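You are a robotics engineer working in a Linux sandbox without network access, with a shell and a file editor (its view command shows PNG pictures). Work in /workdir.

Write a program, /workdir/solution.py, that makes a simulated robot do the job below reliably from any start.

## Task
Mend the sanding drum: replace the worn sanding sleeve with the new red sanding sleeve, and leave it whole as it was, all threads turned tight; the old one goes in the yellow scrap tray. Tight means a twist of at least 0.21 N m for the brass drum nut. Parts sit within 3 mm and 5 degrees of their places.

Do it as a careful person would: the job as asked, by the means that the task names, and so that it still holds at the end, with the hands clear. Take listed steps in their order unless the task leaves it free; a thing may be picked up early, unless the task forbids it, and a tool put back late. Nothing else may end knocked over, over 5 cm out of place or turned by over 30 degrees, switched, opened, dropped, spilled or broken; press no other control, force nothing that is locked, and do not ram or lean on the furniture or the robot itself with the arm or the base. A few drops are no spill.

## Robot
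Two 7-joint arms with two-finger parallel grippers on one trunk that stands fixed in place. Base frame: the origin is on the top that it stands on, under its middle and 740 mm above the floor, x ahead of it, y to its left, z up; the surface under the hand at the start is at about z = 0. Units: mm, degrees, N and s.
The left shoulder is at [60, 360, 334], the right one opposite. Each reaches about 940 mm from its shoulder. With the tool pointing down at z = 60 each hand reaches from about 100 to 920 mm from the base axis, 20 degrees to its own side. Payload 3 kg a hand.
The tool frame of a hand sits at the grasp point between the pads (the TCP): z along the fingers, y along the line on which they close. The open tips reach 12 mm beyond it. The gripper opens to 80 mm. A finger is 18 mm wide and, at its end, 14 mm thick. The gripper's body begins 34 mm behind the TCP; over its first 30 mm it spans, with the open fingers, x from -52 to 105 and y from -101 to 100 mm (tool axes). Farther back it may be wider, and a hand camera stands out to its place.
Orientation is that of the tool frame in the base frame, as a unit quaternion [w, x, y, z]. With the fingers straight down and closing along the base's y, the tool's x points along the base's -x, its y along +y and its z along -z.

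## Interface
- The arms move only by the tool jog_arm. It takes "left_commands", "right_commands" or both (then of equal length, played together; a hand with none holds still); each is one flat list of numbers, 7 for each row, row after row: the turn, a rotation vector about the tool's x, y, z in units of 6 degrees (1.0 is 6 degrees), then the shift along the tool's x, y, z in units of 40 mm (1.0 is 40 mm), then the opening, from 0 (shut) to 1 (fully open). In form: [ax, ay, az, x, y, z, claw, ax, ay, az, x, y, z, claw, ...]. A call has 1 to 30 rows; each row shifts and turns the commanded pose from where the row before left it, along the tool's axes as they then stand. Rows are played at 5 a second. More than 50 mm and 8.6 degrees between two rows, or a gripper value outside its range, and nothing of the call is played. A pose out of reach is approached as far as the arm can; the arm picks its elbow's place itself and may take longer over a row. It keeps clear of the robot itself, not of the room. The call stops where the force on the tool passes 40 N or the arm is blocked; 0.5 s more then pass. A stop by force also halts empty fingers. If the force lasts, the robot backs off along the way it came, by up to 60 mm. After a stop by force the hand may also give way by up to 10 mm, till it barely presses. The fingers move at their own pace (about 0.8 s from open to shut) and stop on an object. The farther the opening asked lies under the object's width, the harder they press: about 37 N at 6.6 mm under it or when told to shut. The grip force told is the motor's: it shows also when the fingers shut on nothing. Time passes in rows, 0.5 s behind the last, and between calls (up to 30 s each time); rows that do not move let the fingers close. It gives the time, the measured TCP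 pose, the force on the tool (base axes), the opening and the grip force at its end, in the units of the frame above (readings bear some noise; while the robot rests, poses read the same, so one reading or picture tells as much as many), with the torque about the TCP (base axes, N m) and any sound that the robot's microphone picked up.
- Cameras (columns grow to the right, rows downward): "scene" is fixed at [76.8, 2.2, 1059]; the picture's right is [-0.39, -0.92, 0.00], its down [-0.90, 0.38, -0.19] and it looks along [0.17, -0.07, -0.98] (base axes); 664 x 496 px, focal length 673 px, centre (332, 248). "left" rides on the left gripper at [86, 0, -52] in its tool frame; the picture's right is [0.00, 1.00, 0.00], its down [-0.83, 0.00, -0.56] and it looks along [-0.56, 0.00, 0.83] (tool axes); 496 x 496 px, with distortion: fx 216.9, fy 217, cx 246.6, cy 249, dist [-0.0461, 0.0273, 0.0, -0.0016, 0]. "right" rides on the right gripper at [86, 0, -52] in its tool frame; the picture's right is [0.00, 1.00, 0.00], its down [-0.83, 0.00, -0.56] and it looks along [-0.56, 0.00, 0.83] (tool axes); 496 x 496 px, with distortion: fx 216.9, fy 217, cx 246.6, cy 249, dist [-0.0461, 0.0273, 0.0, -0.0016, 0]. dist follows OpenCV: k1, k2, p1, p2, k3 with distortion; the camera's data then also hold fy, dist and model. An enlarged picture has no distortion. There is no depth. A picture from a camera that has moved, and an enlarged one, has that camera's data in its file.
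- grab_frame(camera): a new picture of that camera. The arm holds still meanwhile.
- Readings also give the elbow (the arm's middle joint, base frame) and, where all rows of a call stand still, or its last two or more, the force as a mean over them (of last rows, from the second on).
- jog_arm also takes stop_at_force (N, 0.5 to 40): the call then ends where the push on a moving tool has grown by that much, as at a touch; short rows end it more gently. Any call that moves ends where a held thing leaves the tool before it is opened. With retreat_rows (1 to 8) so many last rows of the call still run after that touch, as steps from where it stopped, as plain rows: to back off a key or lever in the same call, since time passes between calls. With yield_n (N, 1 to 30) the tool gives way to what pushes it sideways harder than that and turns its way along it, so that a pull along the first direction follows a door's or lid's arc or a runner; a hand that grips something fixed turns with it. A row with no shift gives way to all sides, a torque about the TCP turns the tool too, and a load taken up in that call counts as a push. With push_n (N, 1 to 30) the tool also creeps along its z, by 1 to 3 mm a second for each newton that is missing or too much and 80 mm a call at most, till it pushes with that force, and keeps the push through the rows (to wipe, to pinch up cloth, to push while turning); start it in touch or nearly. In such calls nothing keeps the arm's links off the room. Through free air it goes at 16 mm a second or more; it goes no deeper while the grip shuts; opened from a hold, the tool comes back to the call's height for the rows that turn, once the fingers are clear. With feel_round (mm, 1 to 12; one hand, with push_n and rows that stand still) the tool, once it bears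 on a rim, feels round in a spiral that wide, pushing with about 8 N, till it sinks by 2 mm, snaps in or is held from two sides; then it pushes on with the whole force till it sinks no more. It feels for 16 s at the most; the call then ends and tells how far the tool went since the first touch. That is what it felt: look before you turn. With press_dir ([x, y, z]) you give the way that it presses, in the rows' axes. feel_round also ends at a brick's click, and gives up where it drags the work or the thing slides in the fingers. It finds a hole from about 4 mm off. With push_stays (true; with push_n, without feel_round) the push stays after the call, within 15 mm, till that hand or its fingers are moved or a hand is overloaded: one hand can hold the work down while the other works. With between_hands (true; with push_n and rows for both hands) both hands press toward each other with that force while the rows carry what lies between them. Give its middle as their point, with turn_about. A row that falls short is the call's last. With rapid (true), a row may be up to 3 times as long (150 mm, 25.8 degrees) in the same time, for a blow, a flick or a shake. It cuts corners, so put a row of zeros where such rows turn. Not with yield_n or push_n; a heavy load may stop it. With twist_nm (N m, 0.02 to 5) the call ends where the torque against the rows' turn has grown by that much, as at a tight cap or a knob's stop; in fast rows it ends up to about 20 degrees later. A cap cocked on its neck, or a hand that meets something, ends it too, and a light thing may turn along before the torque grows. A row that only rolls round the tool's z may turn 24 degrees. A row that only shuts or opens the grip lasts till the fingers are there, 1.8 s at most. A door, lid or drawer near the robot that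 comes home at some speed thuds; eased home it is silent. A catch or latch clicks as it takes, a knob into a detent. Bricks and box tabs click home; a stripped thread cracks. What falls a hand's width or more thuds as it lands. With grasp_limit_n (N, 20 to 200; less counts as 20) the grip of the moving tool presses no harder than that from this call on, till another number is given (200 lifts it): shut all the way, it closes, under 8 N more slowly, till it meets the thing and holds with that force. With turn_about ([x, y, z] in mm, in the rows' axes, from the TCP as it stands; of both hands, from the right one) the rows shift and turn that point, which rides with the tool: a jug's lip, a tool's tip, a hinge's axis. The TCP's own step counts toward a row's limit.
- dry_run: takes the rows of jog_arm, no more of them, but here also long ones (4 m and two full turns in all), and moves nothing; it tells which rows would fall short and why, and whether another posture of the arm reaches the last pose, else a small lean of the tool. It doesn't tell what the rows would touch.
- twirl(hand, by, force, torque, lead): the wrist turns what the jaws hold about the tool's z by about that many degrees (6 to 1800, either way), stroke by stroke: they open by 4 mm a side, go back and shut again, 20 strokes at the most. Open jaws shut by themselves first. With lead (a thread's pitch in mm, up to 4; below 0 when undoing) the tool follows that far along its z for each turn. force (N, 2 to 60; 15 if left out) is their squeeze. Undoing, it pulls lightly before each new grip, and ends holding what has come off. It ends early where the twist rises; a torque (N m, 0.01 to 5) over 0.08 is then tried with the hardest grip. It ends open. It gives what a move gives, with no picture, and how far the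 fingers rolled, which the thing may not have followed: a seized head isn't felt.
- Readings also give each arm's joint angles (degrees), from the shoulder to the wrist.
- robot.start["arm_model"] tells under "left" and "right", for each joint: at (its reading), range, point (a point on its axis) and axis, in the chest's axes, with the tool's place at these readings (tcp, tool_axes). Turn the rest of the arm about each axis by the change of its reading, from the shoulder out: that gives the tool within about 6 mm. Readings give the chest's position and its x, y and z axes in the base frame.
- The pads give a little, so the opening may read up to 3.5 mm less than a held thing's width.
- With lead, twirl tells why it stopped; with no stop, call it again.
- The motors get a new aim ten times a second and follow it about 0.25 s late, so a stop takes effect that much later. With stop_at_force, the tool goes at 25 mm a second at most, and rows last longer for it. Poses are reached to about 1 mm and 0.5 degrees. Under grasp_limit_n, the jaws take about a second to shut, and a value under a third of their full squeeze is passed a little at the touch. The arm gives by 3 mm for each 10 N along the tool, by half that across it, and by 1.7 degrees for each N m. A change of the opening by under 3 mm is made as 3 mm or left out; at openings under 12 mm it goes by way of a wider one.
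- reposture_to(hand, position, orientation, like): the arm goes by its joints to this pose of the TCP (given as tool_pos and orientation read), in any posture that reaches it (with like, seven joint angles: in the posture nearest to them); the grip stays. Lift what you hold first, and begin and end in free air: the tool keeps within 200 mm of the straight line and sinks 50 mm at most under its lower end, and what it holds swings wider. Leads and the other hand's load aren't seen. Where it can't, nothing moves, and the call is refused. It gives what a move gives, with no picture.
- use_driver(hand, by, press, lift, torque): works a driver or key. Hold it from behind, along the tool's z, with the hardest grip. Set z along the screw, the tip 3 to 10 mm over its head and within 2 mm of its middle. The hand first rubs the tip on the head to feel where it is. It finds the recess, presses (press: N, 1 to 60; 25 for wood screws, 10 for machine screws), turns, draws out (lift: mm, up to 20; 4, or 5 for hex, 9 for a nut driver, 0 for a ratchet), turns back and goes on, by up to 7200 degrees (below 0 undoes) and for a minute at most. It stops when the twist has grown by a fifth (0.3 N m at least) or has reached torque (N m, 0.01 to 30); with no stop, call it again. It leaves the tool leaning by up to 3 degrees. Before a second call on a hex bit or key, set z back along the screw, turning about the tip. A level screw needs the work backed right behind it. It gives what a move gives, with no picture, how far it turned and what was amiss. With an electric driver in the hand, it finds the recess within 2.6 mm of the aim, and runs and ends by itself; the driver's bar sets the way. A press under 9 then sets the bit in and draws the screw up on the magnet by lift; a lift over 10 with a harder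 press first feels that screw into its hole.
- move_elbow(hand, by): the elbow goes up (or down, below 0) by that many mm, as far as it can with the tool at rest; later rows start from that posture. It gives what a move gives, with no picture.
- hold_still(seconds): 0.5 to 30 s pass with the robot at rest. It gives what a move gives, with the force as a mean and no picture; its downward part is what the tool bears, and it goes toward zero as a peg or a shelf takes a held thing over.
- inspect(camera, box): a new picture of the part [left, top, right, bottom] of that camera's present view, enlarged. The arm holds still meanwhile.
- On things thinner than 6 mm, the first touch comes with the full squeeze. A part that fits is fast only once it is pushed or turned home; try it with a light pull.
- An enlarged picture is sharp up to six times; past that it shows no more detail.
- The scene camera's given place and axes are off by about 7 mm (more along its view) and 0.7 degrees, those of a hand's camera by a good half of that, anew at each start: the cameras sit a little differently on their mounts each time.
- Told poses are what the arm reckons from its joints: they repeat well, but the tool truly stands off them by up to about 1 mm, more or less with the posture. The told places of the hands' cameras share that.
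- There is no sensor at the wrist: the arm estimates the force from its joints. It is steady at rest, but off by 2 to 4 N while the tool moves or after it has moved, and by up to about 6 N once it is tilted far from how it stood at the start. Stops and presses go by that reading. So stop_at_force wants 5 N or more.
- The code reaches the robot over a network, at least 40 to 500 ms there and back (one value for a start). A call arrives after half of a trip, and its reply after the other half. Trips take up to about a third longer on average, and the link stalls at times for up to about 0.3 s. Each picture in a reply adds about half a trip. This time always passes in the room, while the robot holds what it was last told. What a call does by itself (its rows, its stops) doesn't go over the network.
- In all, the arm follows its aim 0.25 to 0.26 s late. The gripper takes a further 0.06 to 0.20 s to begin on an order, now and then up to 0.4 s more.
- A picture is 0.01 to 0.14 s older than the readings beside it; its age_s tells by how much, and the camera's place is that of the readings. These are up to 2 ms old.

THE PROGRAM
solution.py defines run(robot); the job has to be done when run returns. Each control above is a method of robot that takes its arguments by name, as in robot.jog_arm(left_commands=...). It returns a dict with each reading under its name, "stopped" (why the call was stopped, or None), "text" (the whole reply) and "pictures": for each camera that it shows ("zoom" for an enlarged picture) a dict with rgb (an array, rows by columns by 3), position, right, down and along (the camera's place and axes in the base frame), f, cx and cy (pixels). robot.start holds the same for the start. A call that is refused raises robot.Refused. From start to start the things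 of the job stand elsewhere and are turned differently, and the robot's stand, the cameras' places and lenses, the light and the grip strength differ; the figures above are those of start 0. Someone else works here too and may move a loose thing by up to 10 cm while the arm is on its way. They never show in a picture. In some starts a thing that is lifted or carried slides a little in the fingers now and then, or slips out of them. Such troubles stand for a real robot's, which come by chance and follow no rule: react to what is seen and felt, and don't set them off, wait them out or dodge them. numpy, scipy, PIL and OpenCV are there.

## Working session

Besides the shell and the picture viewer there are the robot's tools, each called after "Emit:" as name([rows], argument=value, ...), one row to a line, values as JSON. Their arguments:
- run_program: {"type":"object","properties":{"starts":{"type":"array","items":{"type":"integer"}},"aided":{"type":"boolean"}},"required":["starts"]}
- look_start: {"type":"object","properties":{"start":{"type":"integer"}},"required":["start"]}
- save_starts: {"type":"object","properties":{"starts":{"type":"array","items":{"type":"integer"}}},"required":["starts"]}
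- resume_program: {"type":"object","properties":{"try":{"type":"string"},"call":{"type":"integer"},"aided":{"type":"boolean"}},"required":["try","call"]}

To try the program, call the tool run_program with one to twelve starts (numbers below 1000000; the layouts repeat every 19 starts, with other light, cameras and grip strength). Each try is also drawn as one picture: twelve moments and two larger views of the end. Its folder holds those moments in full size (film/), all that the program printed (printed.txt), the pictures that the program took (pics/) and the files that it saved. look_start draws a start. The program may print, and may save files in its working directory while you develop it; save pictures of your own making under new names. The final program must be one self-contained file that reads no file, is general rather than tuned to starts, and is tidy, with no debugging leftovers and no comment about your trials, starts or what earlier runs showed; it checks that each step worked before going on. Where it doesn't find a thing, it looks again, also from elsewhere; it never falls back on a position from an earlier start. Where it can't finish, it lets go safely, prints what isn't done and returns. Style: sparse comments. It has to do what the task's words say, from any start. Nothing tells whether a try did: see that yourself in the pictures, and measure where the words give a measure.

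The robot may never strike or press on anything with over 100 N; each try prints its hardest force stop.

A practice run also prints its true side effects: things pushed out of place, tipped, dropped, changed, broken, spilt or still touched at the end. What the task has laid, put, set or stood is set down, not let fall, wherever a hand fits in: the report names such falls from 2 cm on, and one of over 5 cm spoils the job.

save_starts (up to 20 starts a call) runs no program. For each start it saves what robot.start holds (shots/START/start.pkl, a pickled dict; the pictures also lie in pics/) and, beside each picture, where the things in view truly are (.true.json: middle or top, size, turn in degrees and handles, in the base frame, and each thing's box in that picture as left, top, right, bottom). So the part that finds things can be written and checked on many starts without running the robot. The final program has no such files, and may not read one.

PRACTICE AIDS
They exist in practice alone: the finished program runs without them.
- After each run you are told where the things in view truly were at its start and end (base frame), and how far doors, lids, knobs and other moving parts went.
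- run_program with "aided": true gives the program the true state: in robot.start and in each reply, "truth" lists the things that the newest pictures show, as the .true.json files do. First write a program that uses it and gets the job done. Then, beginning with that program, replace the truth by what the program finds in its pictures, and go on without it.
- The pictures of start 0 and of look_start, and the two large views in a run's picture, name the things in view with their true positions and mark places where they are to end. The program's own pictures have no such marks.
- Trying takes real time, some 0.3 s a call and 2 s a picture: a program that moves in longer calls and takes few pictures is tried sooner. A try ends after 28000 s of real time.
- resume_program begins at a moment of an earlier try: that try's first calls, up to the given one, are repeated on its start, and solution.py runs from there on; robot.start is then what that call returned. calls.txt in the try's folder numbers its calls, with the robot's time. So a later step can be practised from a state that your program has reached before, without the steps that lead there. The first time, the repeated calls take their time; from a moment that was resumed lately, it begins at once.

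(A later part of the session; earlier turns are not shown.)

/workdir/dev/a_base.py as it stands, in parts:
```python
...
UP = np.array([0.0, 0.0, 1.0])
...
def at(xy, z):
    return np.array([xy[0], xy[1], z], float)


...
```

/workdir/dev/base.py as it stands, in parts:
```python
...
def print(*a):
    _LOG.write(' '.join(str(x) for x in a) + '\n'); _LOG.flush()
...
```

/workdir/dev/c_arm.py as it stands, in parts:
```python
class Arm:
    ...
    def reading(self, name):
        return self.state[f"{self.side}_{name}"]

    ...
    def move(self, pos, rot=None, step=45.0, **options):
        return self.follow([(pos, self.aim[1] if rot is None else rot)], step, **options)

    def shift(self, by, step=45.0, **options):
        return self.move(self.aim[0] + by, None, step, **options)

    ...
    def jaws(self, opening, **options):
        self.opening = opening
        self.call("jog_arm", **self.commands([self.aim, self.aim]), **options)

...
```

```bash
cd /workdir; grep -n "transfer red" runs/012_start7/log.txt; sed -e 's/stops so far: [0-9]*, the hardest at [0-9]* N//' -e 's/ N\[[^ ]* W\[[^ ]* O\[[^ ]*//' runs/012_start7/log.txt | cut -c1-170 | awk '/transfer red/{f=1} f' | head -60; tail -3 runs/012_start7/log.txt
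```

```text
145:> transfer red sleeve  n 115 dry 29
> transfer red sleeve  n 115 dry 29
> plan_grasp red sleeve  n 115 dry 29
  @418 r jog_a p [ 470.1 -360.9  399.5] F [ 0.4  1.2 -0.5] w 68.20 ff 0.00 R[151,-250,37]t0 
  PLAN left lean/yaw [-24.4  16.8   0. ] -124.42 axis [-0.5  0.  -0.9] depth 4.75 open 76.00 route 3
  @438 l jog_a p [ 162.4 -231.   102. ] F [ 0.2 -0.7 -0.1] w 75.90 ff 0.00 R[151,-250,37]t0 
  S 36 look red sleeve share 0.88 top [ 150.6 -250.4   62.3] tilt 0.60 err [-0.2 -0.2  0.3] truetilt 0
  @440 l jog_a p [ 160.2 -235.7   88.3] F [-0.4 -1.4  0.3] w 75.90 ff 0.10 R[151,-250,37]t0 
  @442 l jog_a stop_at_f=8 p [ 150.6 -250.7   57.1] F [ 0.6 -0.8 -0.8] w 75.90 ff 0.00 R[151,-250,37]t0 
  @443 l jog_a grasp_lim=22 p [ 150.3 -250.6   56.8] F [ 0.5 -0.9 -0.7] w 53.90 ff 0.20 R[151,-250,37]t0 
  @444 l hold_ seconds=0.5 p [ 150.3 -250.6   56.8] F [ 0.5 -0.9 -0.7] w 53.90 ff 0.00 R[151,-250,37]t0 
> lift left n 122 dry 153
  @446 l jog_a stop_at_f=20 p [ 149.8 -250.5   81.9] F [-0.5  0.2 -1.2] w 53.90 ff 0.00 R[151,-250,37]t0 
> install left n 123 dry 153
  S 37 check_grip red sleeve share 0.91 top [ 150.6 -249.9   62.5] tilt 0.40 err [-0.3  0.2  0.5] truetilt 0
> line_up left n 124 dry 153
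  @450 l jog_a p [ 243.2 -156.   238.1] F [-0.3  0.1 -1.6] w 53.90 ff 0.00 R[151,-250,37]t0 
  S 38 look_at_drum drum share 0.54 top [282.2 -99.6 141. ] tilt 0.00
  @452 l jog_a p [282.5 -98.9 299.8] F [-0.1 -1.3 -0.6] w 53.90 ff 0.10 R[151,-250,37]t0 
  S 40 spot_drum drum share 0.73 top [ 282.6 -100.9  133.4] tilt 0.00
  @454 l jog_a p [ 259.4 -166.9  236.9] F [-0.6  1.   0. ] w 53.90 ff 0.10 R[151,-250,37]t0 
  S 41 look_at_drum drum share 0.58 top [282.5 -99.5 139.6] tilt 0.00
  @456 l jog_a p [ 282.  -100.8  299.8] F [ 0.5 -0.3 -0.6] w 53.90 ff 0.10 R[151,-250,37]t0 
  S 43 spot_drum drum share 0.73 top [ 282.5 -101.   133.3] tilt 0.00
  @459 l jog_a p [ 259.3 -166.6  237.5] F [ 0.2 -0.8 -0.1] w 53.90 ff 0.10 R[151,-250,37]t0 
  S 44 look_at_drum drum share 0.61 top [282.5 -99.3 138.9] tilt 0.00
  @461 l jog_a p [ 282.6 -100.7  299.8] F [ 0.1 -0.7 -1. ] w 53.90 ff 0.10 R[151,-250,37]t0 
  S 46 spot_drum drum share 0.73 top [ 282.3 -100.9  133.2] tilt 0.00
  @464 l jog_a p [ 259.  -167.1  237.8] F [ 0.6  0.  -0.5] w 53.90 ff 0.00 R[151,-250,37]t0 
  S 47 look_at_drum drum share 0.59 top [282.6 -99.5 139.6] tilt 0.00
  @466 l jog_a p [ 282.3 -100.8  300.1] F [ 0.3  0.  -0.2] w 53.90 ff 0.00 R[151,-250,37]t0 
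  S 49 spot_drum drum share 0.73 top [ 282.5 -101.   133.4] tilt 0.00
! line_up Trouble the drum does not stand still
> set_down left  n 144 dry 161
  S 50 check_grip red sleeve share 0.17 top [286.4 -88.7 278.3] tilt 32.70 err [141.  173.6 220.3] truetilt 0
! set_down Slipped the red sleeve slipped out of the fingers
> after_slip n 145 dry 161
  @468 l jog_a p [ 282.3 -101.   300. ] F [ 0.2  0.  -0.3] w 79.90 ff 0.20 R[151,-250,37]t0 
  @471 l hold_ seconds=2 p [ 282.3 -101.   300. ] F [ 0.4  0.  -0.2] w 79.90 ff 0.00 R[151,-250,37]t0 
> find red sleeve n 147 dry 161
  @472 l jog_a p [ 282.4 -101.   300. ] F [ 0.3  0.  -0.2] w 79.90 ff 0.20 R[151,-250,37]t0 
  S 52 examine red sleeve share 0.98 top [ 150.8 -251.4   60.3] tilt 0.50 err [-0.1 -1.3 -1.7] truetilt 0
> plan_grasp red sleeve  n 150 dry 162
  PLAN left lean/yaw [-24.1  17.    0. ] -125.41 axis [-0.5  0.  -0.9] depth 4.75 open 76.00 route 3
  @489 l jog_a p [ 163.9 -232.4   94.1] F [-0.7 -0.3 -0.5] w 75.90 ff 0.10 R[151,-250,37]t0 
  S 53 look red sleeve share 0.87 top [ 150.8 -250.3   62.1] tilt 0.40 err [-0.1 -0.1  0.1] truetilt 0
  @490 l jog_a p [ 161.3 -235.3   88. ] F [ 0.2 -0.3 -0.8] w 75.90 ff 0.10 R[151,-250,37]t0 
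  @492 l jog_a stop_at_f=8 p [ 150.8 -250.    57.5] F [ 0.  -0.6  0.2] w 75.90 ff 0.10 R[151,-250,37]t0 
  @495 l jog_a grasp_lim=22 p [ 150.7 -250.    57.5] F [ 0.  -0.5  0.2] w 52.70 ff 0.50 R[151,-250,37]t0 
  @496 l hold_ seconds=0.5 p [ 150.7 -249.9   57.7] F [-0.1  0.6  1. ] w 49.60 ff 24.60 R[151,-250,37]t0 
> lift left n 156 dry 283
  @498 l jog_a stop_at_f=20 p [ 151.1 -249.9   82.1] F [ 0.6 -0.2 -1.6] w 52.70 ff 0.00 R[150,-251,37]t0 
> install left n 157 dry 283
  S 54 check_grip red sleeve share 0.82 top [ 149.2 -251.8   62.2] tilt 0.30 err [-0.6 -0.7  0.2] truetilt 0
> line_up left n 158 dry 283
  @501 l jog_a p [ 242.4 -157.2  240.4] F [-0.6  0.6 -0.9] w 52.70 ff 0.10 R[150,-251,37]t0 
  S 55 look_at_drum drum share 0.63 top [282.7 -99.5 138.9] tilt 0.00
  S 56 check_grip red sleeve share 0.16 top [ 254.4 -148.9  219.6] tilt 41.90 err [114.1 115.6 164. ] truetilt 0
! line_up Slipped the red sleeve slipped out of the fingers
> after_slip n 161 dry 284
  @503 l jog_a p [ 242.1 -157.5  240.3] F [-0.4  0.5 -1. ] w 79.80 ff 0.00 R[150,-251,37]t0 
  @720 l hold_ seconds=2 p [ 282.5 -100.4  299.7] F [ 0.4 -0.7 -0.9] w 79.90 ff 0.10 N[239,34,21]t0 W[186,16,18]t0 O[261,156,41]t0 R[193,-141,38]t90 
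  @724 l jog_a p [468.8 360.6 399.3] F [-0.9 -0.8 -0.2] w 79.90 ff 0.00 N[239,34,21]t0 W[186,16,18]t0 O[261,156,41]t0 R[193,-141,38]t90 
LAND [4.4 3.6 4.6] x0.1mm; cpu 63.89 pics 130
```

```bash
cd /workdir; cat dev/vt.py; cat dev/show.py
```

```text
import sys, pickle
sys.path.insert(0, '/workdir/dev')
exec(open('/workdir/dev/a_base.py').read() + open('/workdir/dev/b_vision.py').read())
from show import load, sheet
np.set_printoptions(precision=2, suppress=True, linewidth=160)
NAMES = {NUT: 'brass drum nut', WASHER: 'drum washer', WORN: 'worn sanding sleeve', RED: 'new red sanding sleeve', BLUE: 'blue sanding sleeve'}
NOMINAL = Mount(np.array([86.4, 0, -52]), np.array([[0, 1, 0], [-.8272, 0, -.5619], [-.5619, 0, .8272]]).T)
def mkview(d, mount=None):
    return View(d['pic'], d.get('pos', d.get('p')), d.get('rot', d.get('R')), d['width'], mount or d.get('mount') or NOMINAL)
def tpose(d, part):
    t = d['truth'][NAMES[part]]
    a = turn([0, -t['tilt'], 0]) @ UP if (part is RED and t['tilt'] > 8) else UP
    return Pose(np.array(t['centre']) + a * part.height / 2 + ([0, 0, .5] if part is NUT else 0), a)
def draw(view, items):
    im = view.rgb.copy()
    im[view.blind > 0] = im[view.blind > 0] * 0.8 + np.array([0, 0, 50])
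    for part, pose in items:
        pts, nrm, edges, w = match_edges(part, pose, view, 0.6)
        ok = (np.abs(misfit(view, pts, nrm, edges)) < max(0.55, 1.2 / view.scale(pose.top))) * w > 0.5
        for p, o in zip(view.project(pts), ok):
            cv2.circle(im, (int(p[0] * 8), int(p[1] * 8)), 10, (0, 255, 0) if o else (255, 0, 255), -1, shift=3)
    return im
def undist(d):
    p = dict(d['pic'])
    if 'dist' in p:
        K = np.array([[p['f'], 0, p['cx']], [0, p['fy'], p['cy']], [0, 0, 1]]); K2 = K.copy(); K2[1, 1] = p['f']
        p['rgb'] = cv2.undistort(p['rgb'], K, np.array(p['dist']), None, K2)
    return dict(d, pic=p)
import sys, pickle, cv2, numpy as np
def load(run):
    D = pickle.load(open(f'/workdir/runs/{run}/data.pkl', 'rb'))
    for d in D:
        if d['pic']['rgb'].ndim < 3: d['pic']['rgb'] = cv2.imdecode(d['pic']['rgb'], 1)
    return D
def sheet(items, out, cols=5, size=330):
    ims = []
    for im, label in items:
        im = cv2.resize(np.ascontiguousarray(im[..., ::-1]), (size, size), interpolation=cv2.INTER_AREA)
        cv2.putText(im, label, (3, 12), 0, 0.42, (255, 0, 255), 1); ims.append(im)
    while len(ims) % cols: ims.append(np.zeros_like(ims[0]))
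    cv2.imwrite(out, np.vstack([np.hstack(ims[i:i + cols]) for i in range(0, len(ims), cols)]))
if __name__ == '__main__':
    items = []
    for a in sys.argv[1:]:
        run, pat = a.split(':')
        for i, d in enumerate(load(run)):
            if (pat[0].isdigit() and str(i) in pat.split(',')) or (not pat[0].isdigit() and any(d['tag'].startswith(p) for p in pat.split(','))): items.append((d['pic']['rgb'], f"{run[4:]} {i} {d['tag']}"))
    sheet(items, '/workdir/pics/a.png', min(6, len(items)), 300 if len(items) > 6 else 496 if len(items) < 4 else 330)
```

```bash
cd /workdir; ls runs | tr '\n' ' '; for r in runs/010_* runs/007_*; do echo $r; grep -h -E " w 5[0-4]\.[0-9]+ ff" $r/log.txt 2>/dev/null | grep -v "ff 2[0-9]" | awk '{for(i=1;i<=NF;i++) if($i=="w") printf "%s/%s ", $(i+1), $(i+3)}' | cut -c1-260; echo; done 2>&1 | head -70
```

```text
002_start0 003_start0 004_start0 005_start1 005_start10 005_start12 005_start14 005_start16 005_start3 005_start7 005_start8 006_start0 006_start1 006_start2 006_start3 007_start0 007_start12 007_start7 008_start0 009_start0 010_start20 010_start21 010_start22 010_start23 010_start24 010_start25 010_start28 010_start30 010_start32 010_start34 010_start36 010_start37 011_start24 012_start0 012_start7 runs/010_start20

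runs/010_start21

runs/010_start22

runs/010_start23

runs/010_start24

runs/010_start25

runs/010_start28

runs/010_start30

runs/010_start32

runs/010_start34

runs/010_start36

runs/010_start37

runs/007_start0

runs/007_start12

runs/007_start7
```

```bash
cd /workdir; sed -e 's/stops so far: [0-9]*, the hardest at [0-9]* N//' -e 's/ N\[[^ ]* W\[[^ ]* O\[[^ ]*//' runs/012_start7/log.txt | grep -A2 "grasp_lim=22" | cut -c1-150; grep -n "red sleeve" runs/012_start7/log.txt | grep -E "check_grip|!" | cut -c1-150 | head -30
```

```text
  @362 r jog_a grasp_lim=22 p [281.9 -99.2 110. ] F [-0.1  2.2  0.2] w 52.80 ff 21.40 R[151,-250,37]t0 
  @363 r hold_ seconds=0.5 p [282.  -99.2 110. ] F [0.  2.1 0.1] w 52.80 ff 21.10 R[151,-250,37]t0 
> lift right n 88 dry 21
--
  @395 r jog_a grasp_lim=22 p [282.2 -99.  110.9] F [0.5 0.9 4.3] w 52.20 ff 20.70 R[151,-250,37]t0 
  @396 r hold_ seconds=0.5 p [282.2 -99.  110.9] F [1.6 1.9 2.6] w 52.20 ff 21.00 R[151,-250,37]t0 
> lift right n 103 dry 26
--
  @443 l jog_a grasp_lim=22 p [ 150.3 -250.6   56.8] F [ 0.5 -0.9 -0.7] w 53.90 ff 0.20 R[151,-250,37]t0 
  @444 l hold_ seconds=0.5 p [ 150.3 -250.6   56.8] F [ 0.5 -0.9 -0.7] w 53.90 ff 0.00 R[151,-250,37]t0 
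> lift left n 122 dry 153
--
  @495 l jog_a grasp_lim=22 p [ 150.7 -250.    57.5] F [ 0.  -0.5  0.2] w 52.70 ff 0.50 R[151,-250,37]t0 
  @496 l hold_ seconds=0.5 p [ 150.7 -249.9   57.7] F [-0.1  0.6  1. ] w 49.60 ff 24.60 R[151,-250,37]t0 
> lift left n 156 dry 283
--
  @529 l jog_a grasp_lim=22 p [ 149.6 -251.7   57. ] F [ 0.   0.2 -0.4] w 53.70 ff 0.00 R[150,-251,37]t0 
  @530 l hold_ seconds=0.5 p [ 149.6 -251.7   57. ] F [ 0.   0.2 -0.4] w 53.70 ff 0.00 R[150,-251,37]t0 
> lift left n 172 dry 406
--
  @580 l jog_a grasp_lim=22 p [ 149.1 -252.1   57.8] F [-0.3 -0.7  0. ] w 52.80 ff 0.10 R[150,-251,37]t0 
  @581 l hold_ seconds=0.5 p [ 149.  -252.1   57.8] F [-0.4 -0.6  0.1] w 52.90 ff 0.60 R[150,-251,37]t0 
> lift left n 206 dry 536
--
  @621 l jog_a grasp_lim=22 p [ 205.7 -133.5   37.6] F [-0.4 -0.6  0.7] w 52.90 ff 0.00 R[193,-141,38]t90 
  @622 l hold_ seconds=0.5 p [ 205.8 -133.5   37.6] F [-0.3 -0.6  0.8] w 52.90 ff 0.20 R[193,-141,38]t90 
> lift left n 236 dry 547
--
  @648 l jog_a grasp_lim=22 p [ 205.9 -133.4   38.3] F [-0.7 -0.1  0.1] w 52.90 ff 0.00 R[193,-141,38]t90 
  @649 l hold_ seconds=0.5 p [ 205.9 -133.4   38.3] F [-0.8 -0.1  0.1] w 52.90 ff 0.00 R[193,-141,38]t90 
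> lift left n 252 dry 554
--
  @691 l jog_a grasp_lim=22 p [ 205.7 -133.3   38.7] F [ 0.9  0.2 -0.7] w 52.90 ff 0.00 R[193,-141,38]t90 
  @692 l hold_ seconds=0.5 p [ 205.7 -133.3   38.7] F [ 0.9  0.3 -0.7] w 52.90 ff 0.00 R[193,-141,38]t90 
> lift left n 286 dry 568
158:  S 37 check_grip red sleeve share 0.91 top [ 150.6 -249.9   62.5] tilt 0.40 err [-0.3  0.2  0.5] truetilt 0
178:  S 50 check_grip red sleeve share 0.17 top [286.4 -88.7 278.3] tilt 32.70 err [141.  173.6 220.3] truetilt 0
179:! set_down Slipped the red sleeve slipped out of the fingers
197:  S 54 check_grip red sleeve share 0.82 top [ 149.2 -251.8   62.2] tilt 0.30 err [-0.6 -0.7  0.2] truetilt 0
201:  S 56 check_grip red sleeve share 0.16 top [ 254.4 -148.9  219.6] tilt 41.90 err [114.1 115.6 164. ] truetilt 0
202:! line_up Slipped the red sleeve slipped out of the fingers
220:  S 60 check_grip red sleeve share 0.89 top [ 150.  -251.1   62.4] tilt 0.40 err [0.1 0.  0.4] truetilt 0
240:  S 73 check_grip red sleeve share 0.17 top [285.9 -88.1 278.8] tilt 33.00 err [141.3 175.4 220.9] truetilt 0
241:! set_down Slipped the red sleeve slipped out of the fingers
259:  S 77 check_grip red sleeve share 0.89 top [ 151.9 -248.2   87.8] tilt 2.40 err [0.4 1.8 1.8] truetilt 0
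271:  S 85 check_grip red sleeve share 0.13 top [ 269.2 -163.3  226.4] tilt 36.10 err [ 76.6  -7.5 167.2] truetilt 90
272:! line_up Slipped the red sleeve slipped out of the fingers
294:  S 93 check_grip red sleeve share 0.64 top [ 213.7 -130.4   41.5] tilt 89.30 err [-1.3 -1.4  2.2] truetilt 90
298:  S 95 check_grip red sleeve share 0.10 top [ 326.5 -159.3  197.6] tilt 86.30 err [117.4   0.8 157. ] truetilt 90
299:! line_up Slipped the red sleeve slipped out of the fingers
317:  S 99 check_grip red sleeve share 0.62 top [ 213.5 -131.4   43.1] tilt 88.70 err [-1.5 -2.1  3.6] truetilt 90
337:  S 112 check_grip red sleeve share 0.13 top [ 281.1 -100.7  285. ] tilt 85.30 err [ 97.5  63.3 243.9] truetilt 90
338:! set_down Slipped the red sleeve slipped out of the fingers
356:  S 116 check_grip red sleeve share 0.63 top [ 212.6 -128.3   40.9] tilt 89.30 err [-2.2  0.4  2.6] truetilt 90
376:  S 129 check_grip red sleeve share 0.12 top [ 281.1 -100.9  283.6] tilt 84.30 err [ 97.9  63.  243.1] truetilt 90
377:! set_down Slipped the red sleeve slipped out of the fingers
```

```bash
cd /workdir; ls dev; ls runs/004_start0 runs/010_start20; for r in 003_start0 004_start0; do echo == $r; tail -40 runs/$r/printed.txt | cut -c1-200; done
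```

```text
a_base.py
b_vision.py
base.py
build.sh
c_arm.py
d_job.py
e1.py
e10.py
e2.py
e3.py
e4.py
e5.py
e6.py
e7.py
e8.py
e9.py
hook.py
hook2.py
lg.sh
mont.py
old
p1_motion.py
p3_plan.py
show.py
vt.py
runs/004_start0:
calls.txt
film
film.png
pics
printed.txt
solution.py

runs/010_start20:
calls.txt
data.pkl
film
film.png
log.txt
pics
printed.txt
solution.py
== 003_start0
right_joint angles: [25.9, -0.9, 25.7, 153.9, 0.7, 27.9, -129.5]
fingers rolled: -360.0
strokes: 3
{'name': 'brass drum nut', 'centre': [316.0, -39.0, 136.0], 'size': [30.0, 30.0, 17.0], 'yaw': -74.0, 'tilt': 0, 'foot_top_z': [128.0, 145.0]}
time: 173.7
right_tool_pos: [315.5, -39.4, 139.0]
right_orientation: [0.009, 1.0, 0.004, -0.002]
right_force: [-0.4, 1.5, -0.1]
right_mean force: [-0.37, 1.39, -0.11]
right_moment: [-0.02, 0.28, 0.04]
right_gripper_width: 44.9
right_finger_force: 0.2
right_joint angles: [26.7, -1.2, 25.0, 154.0, 0.0, 28.0, -128.9]
fingers rolled: -360.0
strokes: 3
{'name': 'brass drum nut', 'centre': [316.0, -39.0, 138.0], 'size': [30.0, 30.0, 17.0], 'yaw': -74.0, 'tilt': 0, 'foot_top_z': [129.0, 146.0]}
time: 208.3
right_tool_pos: [315.7, -39.5, 140.5]
right_orientation: [0.006, 1.0, 0.005, 0.004]
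right_force: [0.1, 2.0, 0.2]
right_mean force: [-0.02, 1.94, 0.28]
right_moment: [-0.09, 0.13, 0.02]
right_gripper_width: 44.9
right_finger_force: 0.1
right_joint angles: [27.5, -1.6, 24.2, 154.3, -0.3, 27.4, -128.6]
fingers rolled: -360.0
strokes: 3
{'name': 'brass drum nut', 'centre': [316.0, -39.0, 139.0], 'size': [30.0, 30.0, 17.0], 'yaw': -74.0, 'tilt': 0, 'foot_top_z': [130.0, 147.0]}
time: 252.5
right_tool_pos: [315.2, -39.1, 146.3]
right_orientation: [0.008, 1.0, 0.011, 0.0]
right_force: [-1.3, 0.6, -0.4]
right_moment: [-0.18, 0.18, 0.0]
right_gripper_width: 29.6
right_finger_force: 36.9
right_joint angles: [28.8, -2.5, 23.1, 154.0, 0.8, 29.0, -130.1]
fingers rolled: -360.0
strokes: 5
stopped: it has come off its thread and is still held
{'name': 'brass drum nut', 'centre': [316.0, -39.0, 144.0], 'size': [30.0, 30.0, 17.0], 'yaw': -98.0, 'tilt': 1, 'foot_top_z': [135.0, 153.0]}
== 004_start0
right go [316. -39. 120.] -> [315.4 -39.8 119.5] rot err 0.56 q [-37.8, -36.2, 98.0, 149.8, 60.5, 42.2, 9.3] F [0.1 1.9 0.5] w 80.0 None
    {'name': 'drum washer', 'centre': [230.0, -119.0, 18.0], 'size': [54.0, 54.0, 12.0], 'yaw': -66.0, 'tilt': 0, 'foot_top_z': [12.0, 24.0]}
    {'name': 'brass drum nut', 'centre': [390.0, -150.0, 21.0], 'size': [30.0, 30.0, 17.0], 'yaw': 80.0, 'tilt': 0, 'foot_top_z': [12.0, 29.0]}
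    {'name': 'worn sanding sleeve', 'centre': [316.0, -39.0, 85.0], 'size': [54.0, 54.0, 50.0], 'yaw': -74.0, 'tilt': 0, 'foot_top_z': [60.0, 110.0]}
right go [316. -39. 103.] -> [315.5 -39.1 106.4] rot err 0.26 q [-41.1, -36.5, 102.1, 149.2, 62.5, 40.8, 8.6] F [-1.8  1.   0.5] w 80.0 stopped in row 5 (right hand): the force on the tool passed its 
    {'name': 'drum washer', 'centre': [230.0, -119.0, 18.0], 'size': [54.0, 54.0, 12.0], 'yaw': -66.0, 'tilt': 0, 'foot_top_z': [12.0, 24.0]}
    {'name': 'brass drum nut', 'centre': [390.0, -150.0, 21.0], 'size': [30.0, 30.0, 17.0], 'yaw': 80.0, 'tilt': 0, 'foot_top_z': [12.0, 29.0]}
    {'name': 'worn sanding sleeve', 'centre': [316.0, -39.0, 85.0], 'size': [54.0, 54.0, 50.0], 'yaw': -74.0, 'tilt': 0, 'foot_top_z': [60.0, 110.0]}
right grip 0 52.8 17.2 [-1.5  1.2  0. ]
    {'name': 'drum washer', 'centre': [230.0, -119.0, 18.0], 'size': [54.0, 54.0, 12.0], 'yaw': -66.0, 'tilt': 0, 'foot_top_z': [12.0, 24.0]}
    {'name': 'brass drum nut', 'centre': [390.0, -150.0, 21.0], 'size': [30.0, 30.0, 17.0], 'yaw': 80.0, 'tilt': 0, 'foot_top_z': [12.0, 29.0]}
    {'name': 'worn sanding sleeve', 'centre': [316.0, -38.0, 85.0], 'size': [54.0, 54.0, 50.0], 'yaw': -74.0, 'tilt': 0, 'foot_top_z': [60.0, 110.0]}
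right go [315.5 -39.1 116.4] -> [315.9 -39.1 116. ] rot err None q [-38.9, -36.3, 99.3, 149.5, 60.8, 41.8, 9.6] F [-0.3  1.8 -0.2] w 52.8 None
    {'name': 'drum washer', 'centre': [230.0, -119.0, 18.0], 'size': [54.0, 54.0, 12.0], 'yaw': -66.0, 'tilt': 0, 'foot_top_z': [12.0, 24.0]}
    {'name': 'brass drum nut', 'centre': [390.0, -150.0, 21.0], 'size': [30.0, 30.0, 17.0], 'yaw': 80.0, 'tilt': 0, 'foot_top_z': [12.0, 29.0]}
    {'name': 'worn sanding sleeve', 'centre': [316.0, -38.0, 95.0], 'size': [54.0, 54.0, 50.0], 'yaw': -74.0, 'tilt': 0, 'foot_top_z': [69.0, 120.0]}
right go [315.9 -39.1 126. ] -> [316.  -39.  126.5] rot err None q [-36.3, -36.3, 96.0, 149.8, 59.1, 43.0, 10.6] F [-1.8  1.6 -0.9] w 52.8 None
    {'name': 'drum washer', 'centre': [230.0, -119.0, 18.0], 'size': [54.0, 54.0, 12.0], 'yaw': -66.0, 'tilt': 0, 'foot_top_z': [12.0, 24.0]}
    {'name': 'brass drum nut', 'centre': [390.0, -150.0, 21.0], 'size': [30.0, 30.0, 17.0], 'yaw': 80.0, 'tilt': 0, 'foot_top_z': [12.0, 29.0]}
    {'name': 'worn sanding sleeve', 'centre': [316.0, -38.0, 105.0], 'size': [54.0, 54.0, 50.0], 'yaw': -74.0, 'tilt': 0, 'foot_top_z': [80.0, 131.0]}
right go [316.  -39.  136.5] -> [315.4 -38.9 136.2] rot err None q [-33.9, -36.4, 93.1, 150.0, 57.7, 44.3, 11.5] F [-1.3  1.   0.2] w 52.8 None
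    {'name': 'drum washer', 'centre': [230.0, -119.0, 18.0], 'size': [54.0, 54.0, 12.0], 'yaw': -66.0, 'tilt': 0, 'foot_top_z': [12.0, 24.0]}
    {'name': 'brass drum nut', 'centre': [390.0, -150.0, 21.0], 'size': [30.0, 30.0, 17.0], 'yaw': 80.0, 'tilt': 0, 'foot_top_z': [12.0, 29.0]}
    {'name': 'worn sanding sleeve', 'centre': [316.0, -38.0, 115.0], 'size': [54.0, 54.0, 50.0], 'yaw': -74.0, 'tilt': 0, 'foot_top_z': [90.0, 140.0]}
right go [315.4 -38.9 146.2] -> [315.5 -39.2 146.4] rot err None q [-31.7, -36.7, 90.1, 150.1, 56.3, 45.7, 12.3] F [-1.   1.3 -0.1] w 52.8 None
    {'name': 'drum washer', 'centre': [230.0, -119.0, 18.0], 'size': [54.0, 54.0, 12.0], 'yaw': -66.0, 'tilt': 0, 'foot_top_z': [12.0, 24.0]}
    {'name': 'brass drum nut', 'centre': [390.0, -150.0, 21.0], 'size': [30.0, 30.0, 17.0], 'yaw': 80.0, 'tilt': 0, 'foot_top_z': [12.0, 29.0]}
    {'name': 'worn sanding sleeve', 'centre': [316.0, -38.0, 125.0], 'size': [54.0, 54.0, 50.0], 'yaw': -74.0, 'tilt': 0, 'foot_top_z': [100.0, 151.0]}
right go [315.5 -39.2 156.4] -> [315.9 -39.2 156.3] rot err None q [-29.7, -37.2, 87.4, 150.1, 55.1, 47.2, 13.0] F [-0.1  1.1 -0.1] w 52.8 None
    {'name': 'drum washer', 'centre': [230.0, -119.0, 18.0], 'size': [54.0, 54.0, 12.0], 'yaw': -66.0, 'tilt': 0, 'foot_top_z': [12.0, 24.0]}
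    {'name': 'brass drum nut', 'centre': [390.0, -150.0, 21.0], 'size': [30.0, 30.0, 17.0], 'yaw': 80.0, 'tilt': 0, 'foot_top_z': [12.0, 29.0]}
    {'name': 'worn sanding sleeve', 'centre': [316.0, -38.0, 135.0], 'size': [54.0, 54.0, 50.0], 'yaw': -74.0, 'tilt': 0, 'foot_top_z': [110.0, 160.0]}
right go [315.9 -39.2 166.3] -> [315.7 -39.  166.1] rot err None q [-27.8, -37.8, 84.8, 150.0, 54.0, 48.7, 13.6] F [-0.6  1.1 -1.1] w 52.8 None
    {'name': 'drum washer', 'centre': [230.0, -119.0, 18.0], 'size': [54.0, 54.0, 12.0], 'yaw': -66.0, 'tilt': 0, 'foot_top_z': [12.0, 24.0]}
    {'name': 'brass drum nut', 'centre': [390.0, -150.0, 21.0], 'size': [30.0, 30.0, 17.0], 'yaw': 80.0, 'tilt': 0, 'foot_top_z': [12.0, 29.0]}
    {'name': 'worn sanding sleeve', 'centre': [316.0, -38.0, 145.0], 'size': [54.0, 54.0, 50.0], 'yaw': -74.0, 'tilt': 0, 'foot_top_z': [120.0, 170.0]}
right go [315.7 -39.  196.1] -> [315.1 -39.2 196.2] rot err None q [-23.2, -40.6, 77.8, 149.4, 51.6, 54.0, 14.7] F [0.2 1.4 0. ] w 52.8 None
    {'name': 'drum washer', 'centre': [230.0, -119.0, 18.0], 'size': [54.0, 54.0, 12.0], 'yaw': -66.0, 'tilt': 0, 'foot_top_z': [12.0, 24.0]}
    {'name': 'brass drum nut', 'centre': [390.0, -150.0, 21.0], 'size': [30.0, 30.0, 17.0], 'yaw': 80.0, 'tilt': 0, 'foot_top_z': [12.0, 29.0]}
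    {'name': 'worn sanding sleeve', 'centre': [316.0, -38.0, 175.0], 'size': [54.0, 54.0, 50.0], 'yaw': -74.0, 'tilt': 0, 'foot_top_z': [150.0, 200.0]}
```

```bash
cd /workdir; grep -n -E " (38[0-9])\.[0-9]" runs/012_start0/calls.txt | cut -c1-140; head -3 runs/012_start0/calls.txt | cut -c1-200; cat dev/e9.py | head -60
```

```text
111:111 380.3 s inspect
112:112 381.8 s jog_arm
113:113 384.5 s jog_arm
114:114 386.6 s jog_arm
115:115 388.0 s hold_still
116:116 389.9 s jog_arm
1 0.2 s dry_run
2 2.1 s jog_arm
3 2.5 s dry_run
BLUE = Part("blue sleeve", 27.0, 50.0, 54.0, 3.0, 22, 110.0)
NAMES = {NUT: 'brass drum nut', WASHER: 'drum washer', WORN: 'worn sanding sleeve', RED: 'new red sanding sleeve', BLUE: 'blue sanding sleeve'}
def true_pose(part):
    t = TRUTH[NAMES[part]]
    a = turn([0, -t['tilt'], 0]) @ UP if (part is RED and t['tilt'] > 8) else UP
    return Pose(np.array(t['centre']) + a * part.height / 2 + ([0, 0, .3] if part is NUT else 0), a)
def snap(a, tag, P=None, half=45):
    a.tag = tag
    if P is None: return a.call('grab_frame', camera=a.side)
    d = a.rot.T @ (P - a.pos) - [86, 0, -52]
    z = d @ [-.562, 0, .827]
    h = max(42, half * 217 / z)
    u, v = np.clip([248 + 217 * d[1] / z, 248 + 217 * (d @ [-.827, 0, -.562]) / z], h, 496 - h)
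    return a.call('inspect', camera=a.side, box=[int(u - h), int(v - h), int(u + h), int(v + h)])
def watch(a, tag):
    t = TRUTH[NAMES[a.part]]
    log('#', a.part.name, tag, 'off', a.rot.T @ (np.array(t['centre']) - a.pos), 'tilt', t['tilt'], 'w', a.width, 'z', a.pos[2], 'c', t['centre'], 't', a.state['time'])
def run(robot):
    st = dict(robot.start)
    L, R = Arm(robot, 'left', st), Arm(robot, 'right', st)
    def rest(a):
        if a.pos[2] < 300: a.move(np.array([*a.pos[:2], max(a.pos[2], 200)]))
        a.move(np.array([470, 360 * a.sign, 400.]), down(0))
    def over(a, pos, rot, z=200):
        a.jog(a.rows([(np.array([*a.pos[:2], max(a.pos[2], z)]), a.rot), (np.array([*pos[:2], max(pos[2], z)]), rot), (pos, rot)]))
    L.move(np.array([260, 200, 400.]), down(0)); snap(L, 'survey'); rest(L)
    R.move(np.array([260, -130, 400.]), down(0)); snap(R, 'survey'); rest(R)
    B = Bench()
    B.drum = np.array(TRUTH['brass drum nut']['centre'][:2]); B.tray = np.array(TRUTH['yellow scrap tray']['centre'][:2])
    board = np.array(TRUTH['sanding drum board']['centre'][:2]); B.back_x = board[0] + 120
    B.loose = {RED: true_pose(RED), BLUE: true_pose(BLUE)}
    def spot(a, part):
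        best = None
        for x in np.arange(-80, 81, 16):
            for y in np.arange(-270, 271, 18):
                p = np.array([*(board + [x, y]), BOARD_Z + part.height - part.grip_depth])
                if not 340 < a.reach(p) < 680 or B.gap(p[None]) < part.radius + 5: continue
                for dy in range(-120, 121, 30):
                    yaw = a.easy_yaw(p) + dy
                    g = B.hand_gap(p, down(yaw), part.grip_width + 16)
                    sc = min(g, 25) - np.linalg.norm(p[:2] - B.drum) / 30 - abs(dy) / 100
                    if best is None or sc > best[0]: best = (sc, g, p, yaw)
        return best or (-99, -99, None, 0)
    opts = []
    for a in (L, R):
        s1 = spot(a, WASHER)
        if s1[2] is None: continue
        B.loose[WASHER] = upright(s1[2], 24); s2 = spot(a, NUT); del B.loose[WASHER]
        log(a.side, s1, s2)
        opts.append((min(s1[0], s2[0]), a, s1, s2))
    _, A, sw, sn = max(opts, key=lambda o: o[0])
    def at(z): return np.array([*B.drum, z], float)
    def grab(a, part, pose, rot, tag):
        g = pose.top - pose.axis * part.grip_depth
        a.opening = min(80, part.grip_width + 22)
        over(a, g - rot[:, 2] * 45, rot)
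        snap(a, tag + ' look', pose.top - pose.axis * part.height / 2, 60)
        now = true_pose(part)
        if np.linalg.norm(now.top - pose.top) > 3:
            log('MOVED part', part.name, pose.top, now.top); return grab(a, part, now, rot, tag)
```

```bash
cd /workdir; cp solution.py dev/old/sol_012.py; cat > dev/xhead.py <<'EOF'
np.set_printoptions(precision=1, suppress=True, linewidth=200)
TRUTH = {}
NAMES = {'N': 'brass drum nut', 'W': 'drum washer', 'O': 'worn sanding sleeve', 'R': 'new red sanding sleeve'}
def note_truth(r):
    for x in r.get('truth') or []:
        if 'centre' in x: TRUTH[x['name']] = x
def T(k): return np.array(TRUTH[NAMES[k]]['centre'], float)
_call = Arm.call
def call(self, name, **args):
    r = _call(self, name, **args); note_truth(r); return r
Arm.call = call
def say(a, tag, k='R', s=None):
    t = TRUTH.get(NAMES[k], {})
    print(tag, 'p', a.pos, 'F', np.array(a.reading('force')), 'w', a.width, 'ff', a.reading('finger_force'), t.get('centre'), t.get('tilt'), (s or '')[:50])
def arms(robot):
    st = dict(robot.start); note_truth(st)
    st.setdefault('arm_model', {s: {'point': [[60, 360 * k, 334]]} for s, k in (('left', 1), ('right', -1))})
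    return Arm(robot, 'left', st), Arm(robot, 'right', st)
EOF
cat > dev/e11.py <<'EOF'
def run(robot):
    L, R = arms(robot)
    a = L
    for target in (52.5, 52.5, 52, 52, 51.5, 51.5, 51, 51, 50):
        a.jaws(62)
        a.jaws(target); out = [(a.width, a.reading('finger_force'))]
        a.jaws(target); out.append((a.width, a.reading('finger_force')))
        a.call('hold_still', seconds=0.5); out.append((a.width, a.reading('finger_force')))
        a.jaws(target); out.append((a.width, a.reading('finger_force')))
        print(target, out)
    a.jaws(62); a.jaws(0, grasp_limit_n=20); say(a, 'shut')
    a.shift(150 * UP); say(a, 'up')
    off = a.pos - T('R')
    drum = np.array([316, -38.7])
    a.move(at(drum, 190) + off); say(a, 'over')
    a.move(at(drum, 140) + off, step=10); say(a, 'near')
    for f in (8, 15, 25):
        s = a.move(at(drum, 90) + off, step=1.5, stop_at_force=f); say(a, f'push{f}', s=s)
    s = a.call('jog_arm', left_commands=[0, 0, 0, 0, 0, 0, 0] * 10, push_n=20); say(a, 'push_n')
    a.call('grab_frame', camera='left')
EOF
cat dev/a_base.py dev/b_vision.py dev/c_arm.py dev/xhead.py dev/e11.py > solution.py
```

```text
(no output)
```

Emit:
resume_program(try="012_start0", call=113, aided=true)

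```text
start 0: the program ran to its end; ended at 462 s after 56 calls; force stops 2, the hardest at 63 N; side effects: drum sleeve is still touched; picture: runs/013_start0/film.png
truly, at the start (base frame, mm): sanding drum middle [319.0, -49.0, 77.0], turned -74.0 degrees; new red sanding sleeve middle [198.0, -227.0, 37.0], turned 91.0 degrees; drum washer middle [316.0, -39.0, 117.0], turned -74.0 degrees; brass drum nut middle [316.0, -39.0, 131.0], turned -74.0 degrees; worn sanding sleeve middle [316.0, -39.0, 85.0], turned -74.0 degrees; yellow scrap tray top [310.0, 205.0, 16.0], turned -90.0 degrees; sanding drum leaflet middle [581.0, 60.0, 133.0], turned -83.0 degrees; blue sanding sleeve middle [350.0, -270.0, 37.0], turned -90.0 degrees; yellow scrap tray middle [310.0, 205.0, 27.0], turned -90.0 degrees
truly, at the end (base frame, mm): sanding drum middle [319.0, -49.0, 77.0], turned -74.0 degrees; new red sanding sleeve middle [316.0, -39.0, 86.0], turned 91.0 degrees; drum washer middle [384.0, 52.0, 18.0], turned 36.0 degrees; sanding drum board middle [310.0, -20.0, 6.0], turned -90.0 degrees; blue sanding sleeve middle [350.0, -270.0, 37.0], turned -90.0 degrees; sanding drum leaflet middle [581.0, 60.0, 133.0], turned -83.0 degrees
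52.5 [(51.9, 6.3), (51.9, 6.1), (51.9, 5.5), (51.9, 6.5)]
52.5 [(52.8, 2.6), (52.8, 2.2), (52.8, 2.8), (52.8, 3.3)]
52 [(52.8, 3.5), (52.8, 2.9), (52.8, 3.0), (52.8, 3.3)]
52 [(52.5, 3.6), (52.5, 3.6), (52.5, 3.7), (52.5, 3.7)]
51.5 [(51.6, 10.8), (51.6, 2.4), (52.5, 4.5), (52.5, 4.4)]
51.5 [(52.5, 4.3), (52.5, 3.5), (52.5, 3.8), (52.5, 3.7)]
51 [(52.2, 5.6), (52.2, 5.6), (52.2, 5.9), (52.2, 6.0)]
51 [(52.2, 4.2), (52.2, 4.1), (52.2, 5.1), (52.2, 5.5)]
50 [(51.6, 8.9), (51.6, 9.5), (51.6, 9.7), (51.6, 9.6)]
shut p [ 197.2 -228.9   58.1] F [ 0.2 -0.7 -1.4] w 50.5 ff 16.8 [198.0, -227.0, 37.0] 0 
up p [ 197.1 -229.1  208.4] F [-0.4  0.4 -1. ] w 50.2 ff 17.9 [198.0, -227.0, 187.0] 0 
over p [315.  -40.9 211.1] F [ 0.6  0.3 -0.4] w 50.2 ff 17.5 [316.0, -39.0, 190.0] 0 
near p [314.9 -41.  161.2] F [-1.2 -0.7 -0.9] w 50.2 ff 17.6 [316.0, -39.0, 140.0] 0 
push8 p [315.3 -40.8 110.9] F [ 0.6  1.5 -1.3] w 53.1 ff 22.8 [316.0, -39.0, 90.0] 1 
push15 p [315.3 -40.8 110.8] F [ 0.6  1.1 -1.3] w 53.1 ff 22.3 [316.0, -39.0, 90.0] 1 
push25 p [315.3 -40.8 110.8] F [ 0.8  1.2 -1.5] w 53.1 ff 22.6 [316.0, -39.0, 90.0] 1 
push_n p [315.2 -40.9 107. ] F [-0.7  0.2 -0.4] w 53.1 ff 22.0 [316.0, -39.0, 86.0] 1
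```

```bash
cd /workdir; cat > dev/e11.py <<'EOF'
def run(robot):
    L, R = arms(robot)
    a = L
    a.jaws(62); a.jaws(50, grasp_limit_n=20); say(a, 'shut')
    a.shift(150 * UP)
    drum = np.array([315.8, -38.9])
    a.move(at(drum, 215)); 
    for target in (50, 46.5, 0):
        a.jaws(target, grasp_limit_n=20); say(a, f'== target {target}')
        for mx, my in ((0, 0), (1, 0), (0, 1), (2, 0), (0, 2), (-2, 0), (0, -2), (-3, 0), (0, 3)):
            a.move(at(a.aim[0], a.aim[0][2] - T('R')[2] + 140), step=10)
            off = a.pos - T('R')
            miss = a.rot @ [mx, my, 0]
            a.move(at(drum, 140) + off + miss, step=10)
            res = []
            for f in (8, 15):
                s = a.move(at(drum, 125) + off + miss, step=1.5, stop_at_force=f)
                res.append((int(T('R')[2]), T('R')[:2].tolist(), TRUTH[NAMES['R']]['tilt'], a.width))
                if not s: break
            print((mx, my), res, TRUTH.get('sanding drum', {}).get('centre'))
    a.call('grab_frame', camera='left')
EOF
cat dev/a_base.py dev/b_vision.py dev/c_arm.py dev/xhead.py dev/e11.py > solution.py
```

```text
(no output)
```

Emit:
resume_program(try="012_start0", call=113, aided=true)

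```text
start 0: the program ran to its end; ended at 554 s after 98 calls; force stops 0; side effects: drum sleeve is still touched; picture: runs/014_start0/film.png
truly, at the start (base frame, mm): sanding drum middle [319.0, -49.0, 77.0], turned -74.0 degrees; new red sanding sleeve middle [198.0, -227.0, 37.0], turned 91.0 degrees; drum washer middle [316.0, -39.0, 117.0], turned -74.0 degrees; brass drum nut middle [316.0, -39.0, 131.0], turned -74.0 degrees; worn sanding sleeve middle [316.0, -39.0, 85.0], turned -74.0 degrees; yellow scrap tray top [310.0, 205.0, 16.0], turned -90.0 degrees; sanding drum leaflet middle [581.0, 60.0, 133.0], turned -83.0 degrees; blue sanding sleeve middle [350.0, -270.0, 37.0], turned -90.0 degrees; yellow scrap tray middle [310.0, 205.0, 27.0], turned -90.0 degrees
truly, at the end (base frame, mm): sanding drum middle [319.0, -49.0, 77.0], turned -74.0 degrees; new red sanding sleeve middle [319.0, -41.0, 137.0], turned 92.0 degrees; drum washer middle [384.0, 52.0, 18.0], turned 36.0 degrees; brass drum nut middle [331.0, 106.0, 21.0], turned -69.0 degrees; sanding drum board middle [310.0, -20.0, 6.0], turned -90.0 degrees; blue sanding sleeve middle [350.0, -270.0, 37.0], turned -90.0 degrees; sanding drum leaflet middle [581.0, 60.0, 133.0], turned -83.0 degrees
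shut p [ 197.3 -228.7   58.3] F [ 0.2 -0.8 -1.3] w 51.6 ff 9.1 [198.0, -227.0, 37.0] 0 
== target 50 p [316.  -38.4 215.2] F [-0.1  0.4 -0.7] w 51.6 ff 8.9 [317.0, -37.0, 194.0] 0 
(0, 0) [(132, [316.0, -39.0], 1, 51.9), (125, [315.0, -39.0], 1, 53.1)] [319.0, -49.0, 77.0]
(1, 0) [(125, [316.0, -38.0], 1, 53.1)] [319.0, -49.0, 77.0]
(0, 1) [(125, [317.0, -39.0], 1, 53.1)] [319.0, -49.0, 77.0]
(2, 0) [(125, [317.0, -38.0], 2, 53.1)] [319.0, -49.0, 77.0]
(0, 2) [(136, [318.0, -40.0], 0, 53.1), (126, [317.0, -39.0], 2, 53.1)] [319.0, -49.0, 77.0]
(-2, 0) [(125, [316.0, -40.0], 3, 53.1)] [319.0, -49.0, 77.0]
(0, -2) [(126, [315.0, -39.0], 2, 53.1)] [319.0, -49.0, 77.0]
(-3, 0) [(134, [315.0, -42.0], 4, 53.1), (125, [315.0, -40.0], 5, 53.1)] [319.0, -49.0, 77.0]
(0, 3) [(138, [318.0, -40.0], 4, 53.1), (137, [318.0, -40.0], 3, 53.4)] [319.0, -49.0, 77.0]
== target 46.5 p [316.6 -42.5 156.7] F [ 0.5  0.3 -1.5] w 53.4 ff 18.6 [317.0, -40.0, 137.0] 3 
(0, 0) [(126, [316.0, -39.0], 2, 53.1)] [319.0, -49.0, 77.0]
(1, 0) [(125, [316.0, -38.0], 1, 53.1)] [319.0, -49.0, 77.0]
(0, 1) [(125, [316.0, -39.0], 1, 53.1)] [319.0, -49.0, 77.0]
(2, 0) [(125, [317.0, -38.0], 1, 53.1)] [319.0, -49.0, 77.0]
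(0, 2) [(125, [317.0, -39.0], 1, 53.1)] [319.0, -49.0, 77.0]
(-2, 0) [(124, [316.0, -40.0], 3, 53.1)] [319.0, -49.0, 77.0]
(0, -2) [(126, [315.0, -39.0], 2, 53.1)] [319.0, -49.0, 77.0]
(-3, 0) [(134, [314.0, -41.0], 3, 53.1), (125, [315.0, -40.0], 5, 53.1)] [319.0, -49.0, 77.0]
(0, 3) [(138, [320.0, -40.0], 5, 53.1), (138, [319.0, -40.0], 2, 53.1)] [319.0, -49.0, 77.0]
== target 0 p [317.9 -42.8 158.5] F [ 1.1 -1.6 -0.6] w 53.1 ff 18.6 [319.0, -40.0, 139.0] 2 
(0, 0) [(124, [316.0, -39.0], 2, 53.1)] [319.0, -49.0, 77.0]
(1, 0) [(125, [316.0, -39.0], 1, 53.1)] [319.0, -49.0, 77.0]
(0, 1) [(125, [316.0, -39.0], 1, 53.1)] [319.0, -49.0, 77.0]
(2, 0) [(125, [316.0, -38.0], 1, 53.1)] [319.0, -49.0, 77.0]
(0, 2) [(132, [317.0, -39.0], 1, 53.1), (124, [317.0, -39.0], 1, 53.1)] [319.0, -49.0, 77.0]
(-2, 0) [(125, [316.0, -40.0], 3, 53.1)] [319.0, -49.0, 77.0]
(0, -2) [(126, [315.0, -39.0], 1, 53.1)] [319.0, -49.0, 77.0]
(-3, 0) [(135, [315.0, -42.0], 3, 53.1), (125, [315.0, -40.0], 5, 53.1)] [319.0, -49.0, 77.0]
(0, 3) [(137, [319.0, -40.0], 4, 53.1), (137, [319.0, -41.0], 4, 53.1)] [319.0, -49.0, 77.0]
```

```bash
cd /workdir; cat > dev/e11.py <<'EOF'
def run(robot):
    L, R = arms(robot)
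    a = L
    a.jaws(62); a.jaws(49, grasp_limit_n=20); say(a, 'shut')
    a.shift(150 * UP)
    drum = np.array([315.8, -38.9])
    a.move(at(drum, 215)); 
    for target in (49, 0):
        a.move(at(a.aim[0], 215))
        a.jaws(target, grasp_limit_n=20); say(a, f'== target {target}')
        for mx, my in ((0, 0), (1, 0), (0, 1), (2, 0), (0, 2), (-2, 0), (0, -2), (0, -1)):
            a.move(at(a.aim[0], 215), step=10)
            a.shift([0, 40, 0]); a.shift([0, -40, 0])
            w0 = a.width, a.reading('finger_force')
            off = a.pos - T('R')
            miss = a.rot @ [mx, my, 0]
            a.move(at(drum, 145) + off + miss, step=10)
            res = [w0, a.width]
            for f in (8, 15, 22):
                s = a.move(at(drum, 125) + off + miss, step=1.5, stop_at_force=f)
                res.append((int(T('R')[2]), T('R')[:2].tolist(), TRUTH[NAMES['R']]['tilt'], a.width))
                if not s: break
            print((mx, my), res, TRUTH.get('sanding drum', {}).get('centre'))
    a.call('grab_frame', camera='left')
EOF
cat dev/a_base.py dev/b_vision.py dev/c_arm.py dev/xhead.py dev/e11.py > solution.py
```

```text
(no output)
```

Emit:
resume_program(try="012_start0", call=113, aided=true)

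```text
start 0: the program ran to its end; ended at 561 s after 90 calls; force stops 0; side effects: drum sleeve is still touched; picture: runs/015_start0/film.png
truly, at the start (base frame, mm): sanding drum middle [319.0, -49.0, 77.0], turned -74.0 degrees; new red sanding sleeve middle [198.0, -227.0, 37.0], turned 91.0 degrees; drum washer middle [316.0, -39.0, 117.0], turned -74.0 degrees; brass drum nut middle [316.0, -39.0, 131.0], turned -74.0 degrees; worn sanding sleeve middle [316.0, -39.0, 85.0], turned -74.0 degrees; yellow scrap tray top [310.0, 205.0, 16.0], turned -90.0 degrees; sanding drum leaflet middle [581.0, 60.0, 133.0], turned -83.0 degrees; blue sanding sleeve middle [350.0, -270.0, 37.0], turned -90.0 degrees; yellow scrap tray middle [310.0, 205.0, 27.0], turned -90.0 degrees
truly, at the end (base frame, mm): sanding drum middle [319.0, -49.0, 77.0], turned -74.0 degrees; new red sanding sleeve middle [315.0, -39.0, 126.0], turned 93.0 degrees; drum washer middle [384.0, 52.0, 18.0], turned 36.0 degrees; brass drum nut middle [331.0, 106.0, 21.0], turned -69.0 degrees; sanding drum board middle [310.0, -20.0, 6.0], turned -90.0 degrees; blue sanding sleeve middle [350.0, -270.0, 37.0], turned -90.0 degrees; sanding drum leaflet middle [581.0, 60.0, 133.0], turned -83.0 degrees
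shut p [ 197.3 -228.7   58.3] F [ 0.2 -0.8 -1.2] w 51.3 ff 11.4 [198.0, -227.0, 37.0] 0 
== target 49 p [315.6 -38.1 214.5] F [-0.1  0.  -0.8] w 51.3 ff 10.9 [316.0, -37.0, 193.0] 0 
(0, 0) [(51.3, 11.3), 51.3, (126, [316.0, -39.0], 1, 53.1)] [319.0, -49.0, 77.0]
(1, 0) [(53.1, 20.4), 53.1, (127, [316.0, -38.0], 1, 53.1)] [319.0, -49.0, 77.0]
(0, 1) [(53.1, 20.3), 53.1, (125, [316.0, -39.0], 1, 53.1)] [319.0, -49.0, 77.0]
(2, 0) [(53.1, 20.4), 53.1, (125, [317.0, -38.0], 1, 53.1)] [319.0, -49.0, 77.0]
(0, 2) [(53.1, 20.4), 53.1, (126, [317.0, -39.0], 0, 53.1)] [319.0, -49.0, 77.0]
(-2, 0) [(53.1, 20.6), 53.1, (125, [316.0, -40.0], 3, 53.1)] [319.0, -49.0, 77.0]
(0, -2) [(53.1, 20.7), 53.1, (126, [315.0, -39.0], 2, 53.1)] [319.0, -49.0, 77.0]
(0, -1) [(53.1, 20.5), 53.1, (126, [315.0, -39.0], 2, 53.1)] [319.0, -49.0, 77.0]
== target 0 p [314.  -40.6 215.7] F [0.  0.5 0.7] w 53.1 ff 19.9 [315.0, -39.0, 194.0] 1 
(0, 0) [(53.1, 20.6), 53.1, (125, [316.0, -39.0], 1, 53.1)] [319.0, -49.0, 77.0]
(1, 0) [(53.1, 20.6), 53.1, (125, [316.0, -38.0], 1, 53.1)] [319.0, -49.0, 77.0]
(0, 1) [(53.1, 20.6), 53.1, (127, [317.0, -39.0], 1, 53.1)] [319.0, -49.0, 77.0]
(2, 0) [(53.1, 20.0), 53.1, (125, [316.0, -38.0], 0, 53.1)] [319.0, -49.0, 77.0]
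(0, 2) [(53.1, 20.1), 53.1, (132, [317.0, -39.0], 1, 53.1), (126, [317.0, -39.0], 2, 53.1)] [319.0, -49.0, 77.0]
(-2, 0) [(53.1, 19.9), 53.1, (125, [316.0, -40.0], 3, 53.1)] [319.0, -49.0, 77.0]
(0, -2) [(53.1, 20.0), 53.1, (127, [315.0, -39.0], 3, 52.8)] [319.0, -49.0, 77.0]
(0, -1) [(52.8, 20.3), 52.8, (126, [315.0, -39.0], 2, 52.8)] [319.0, -49.0, 77.0]
```

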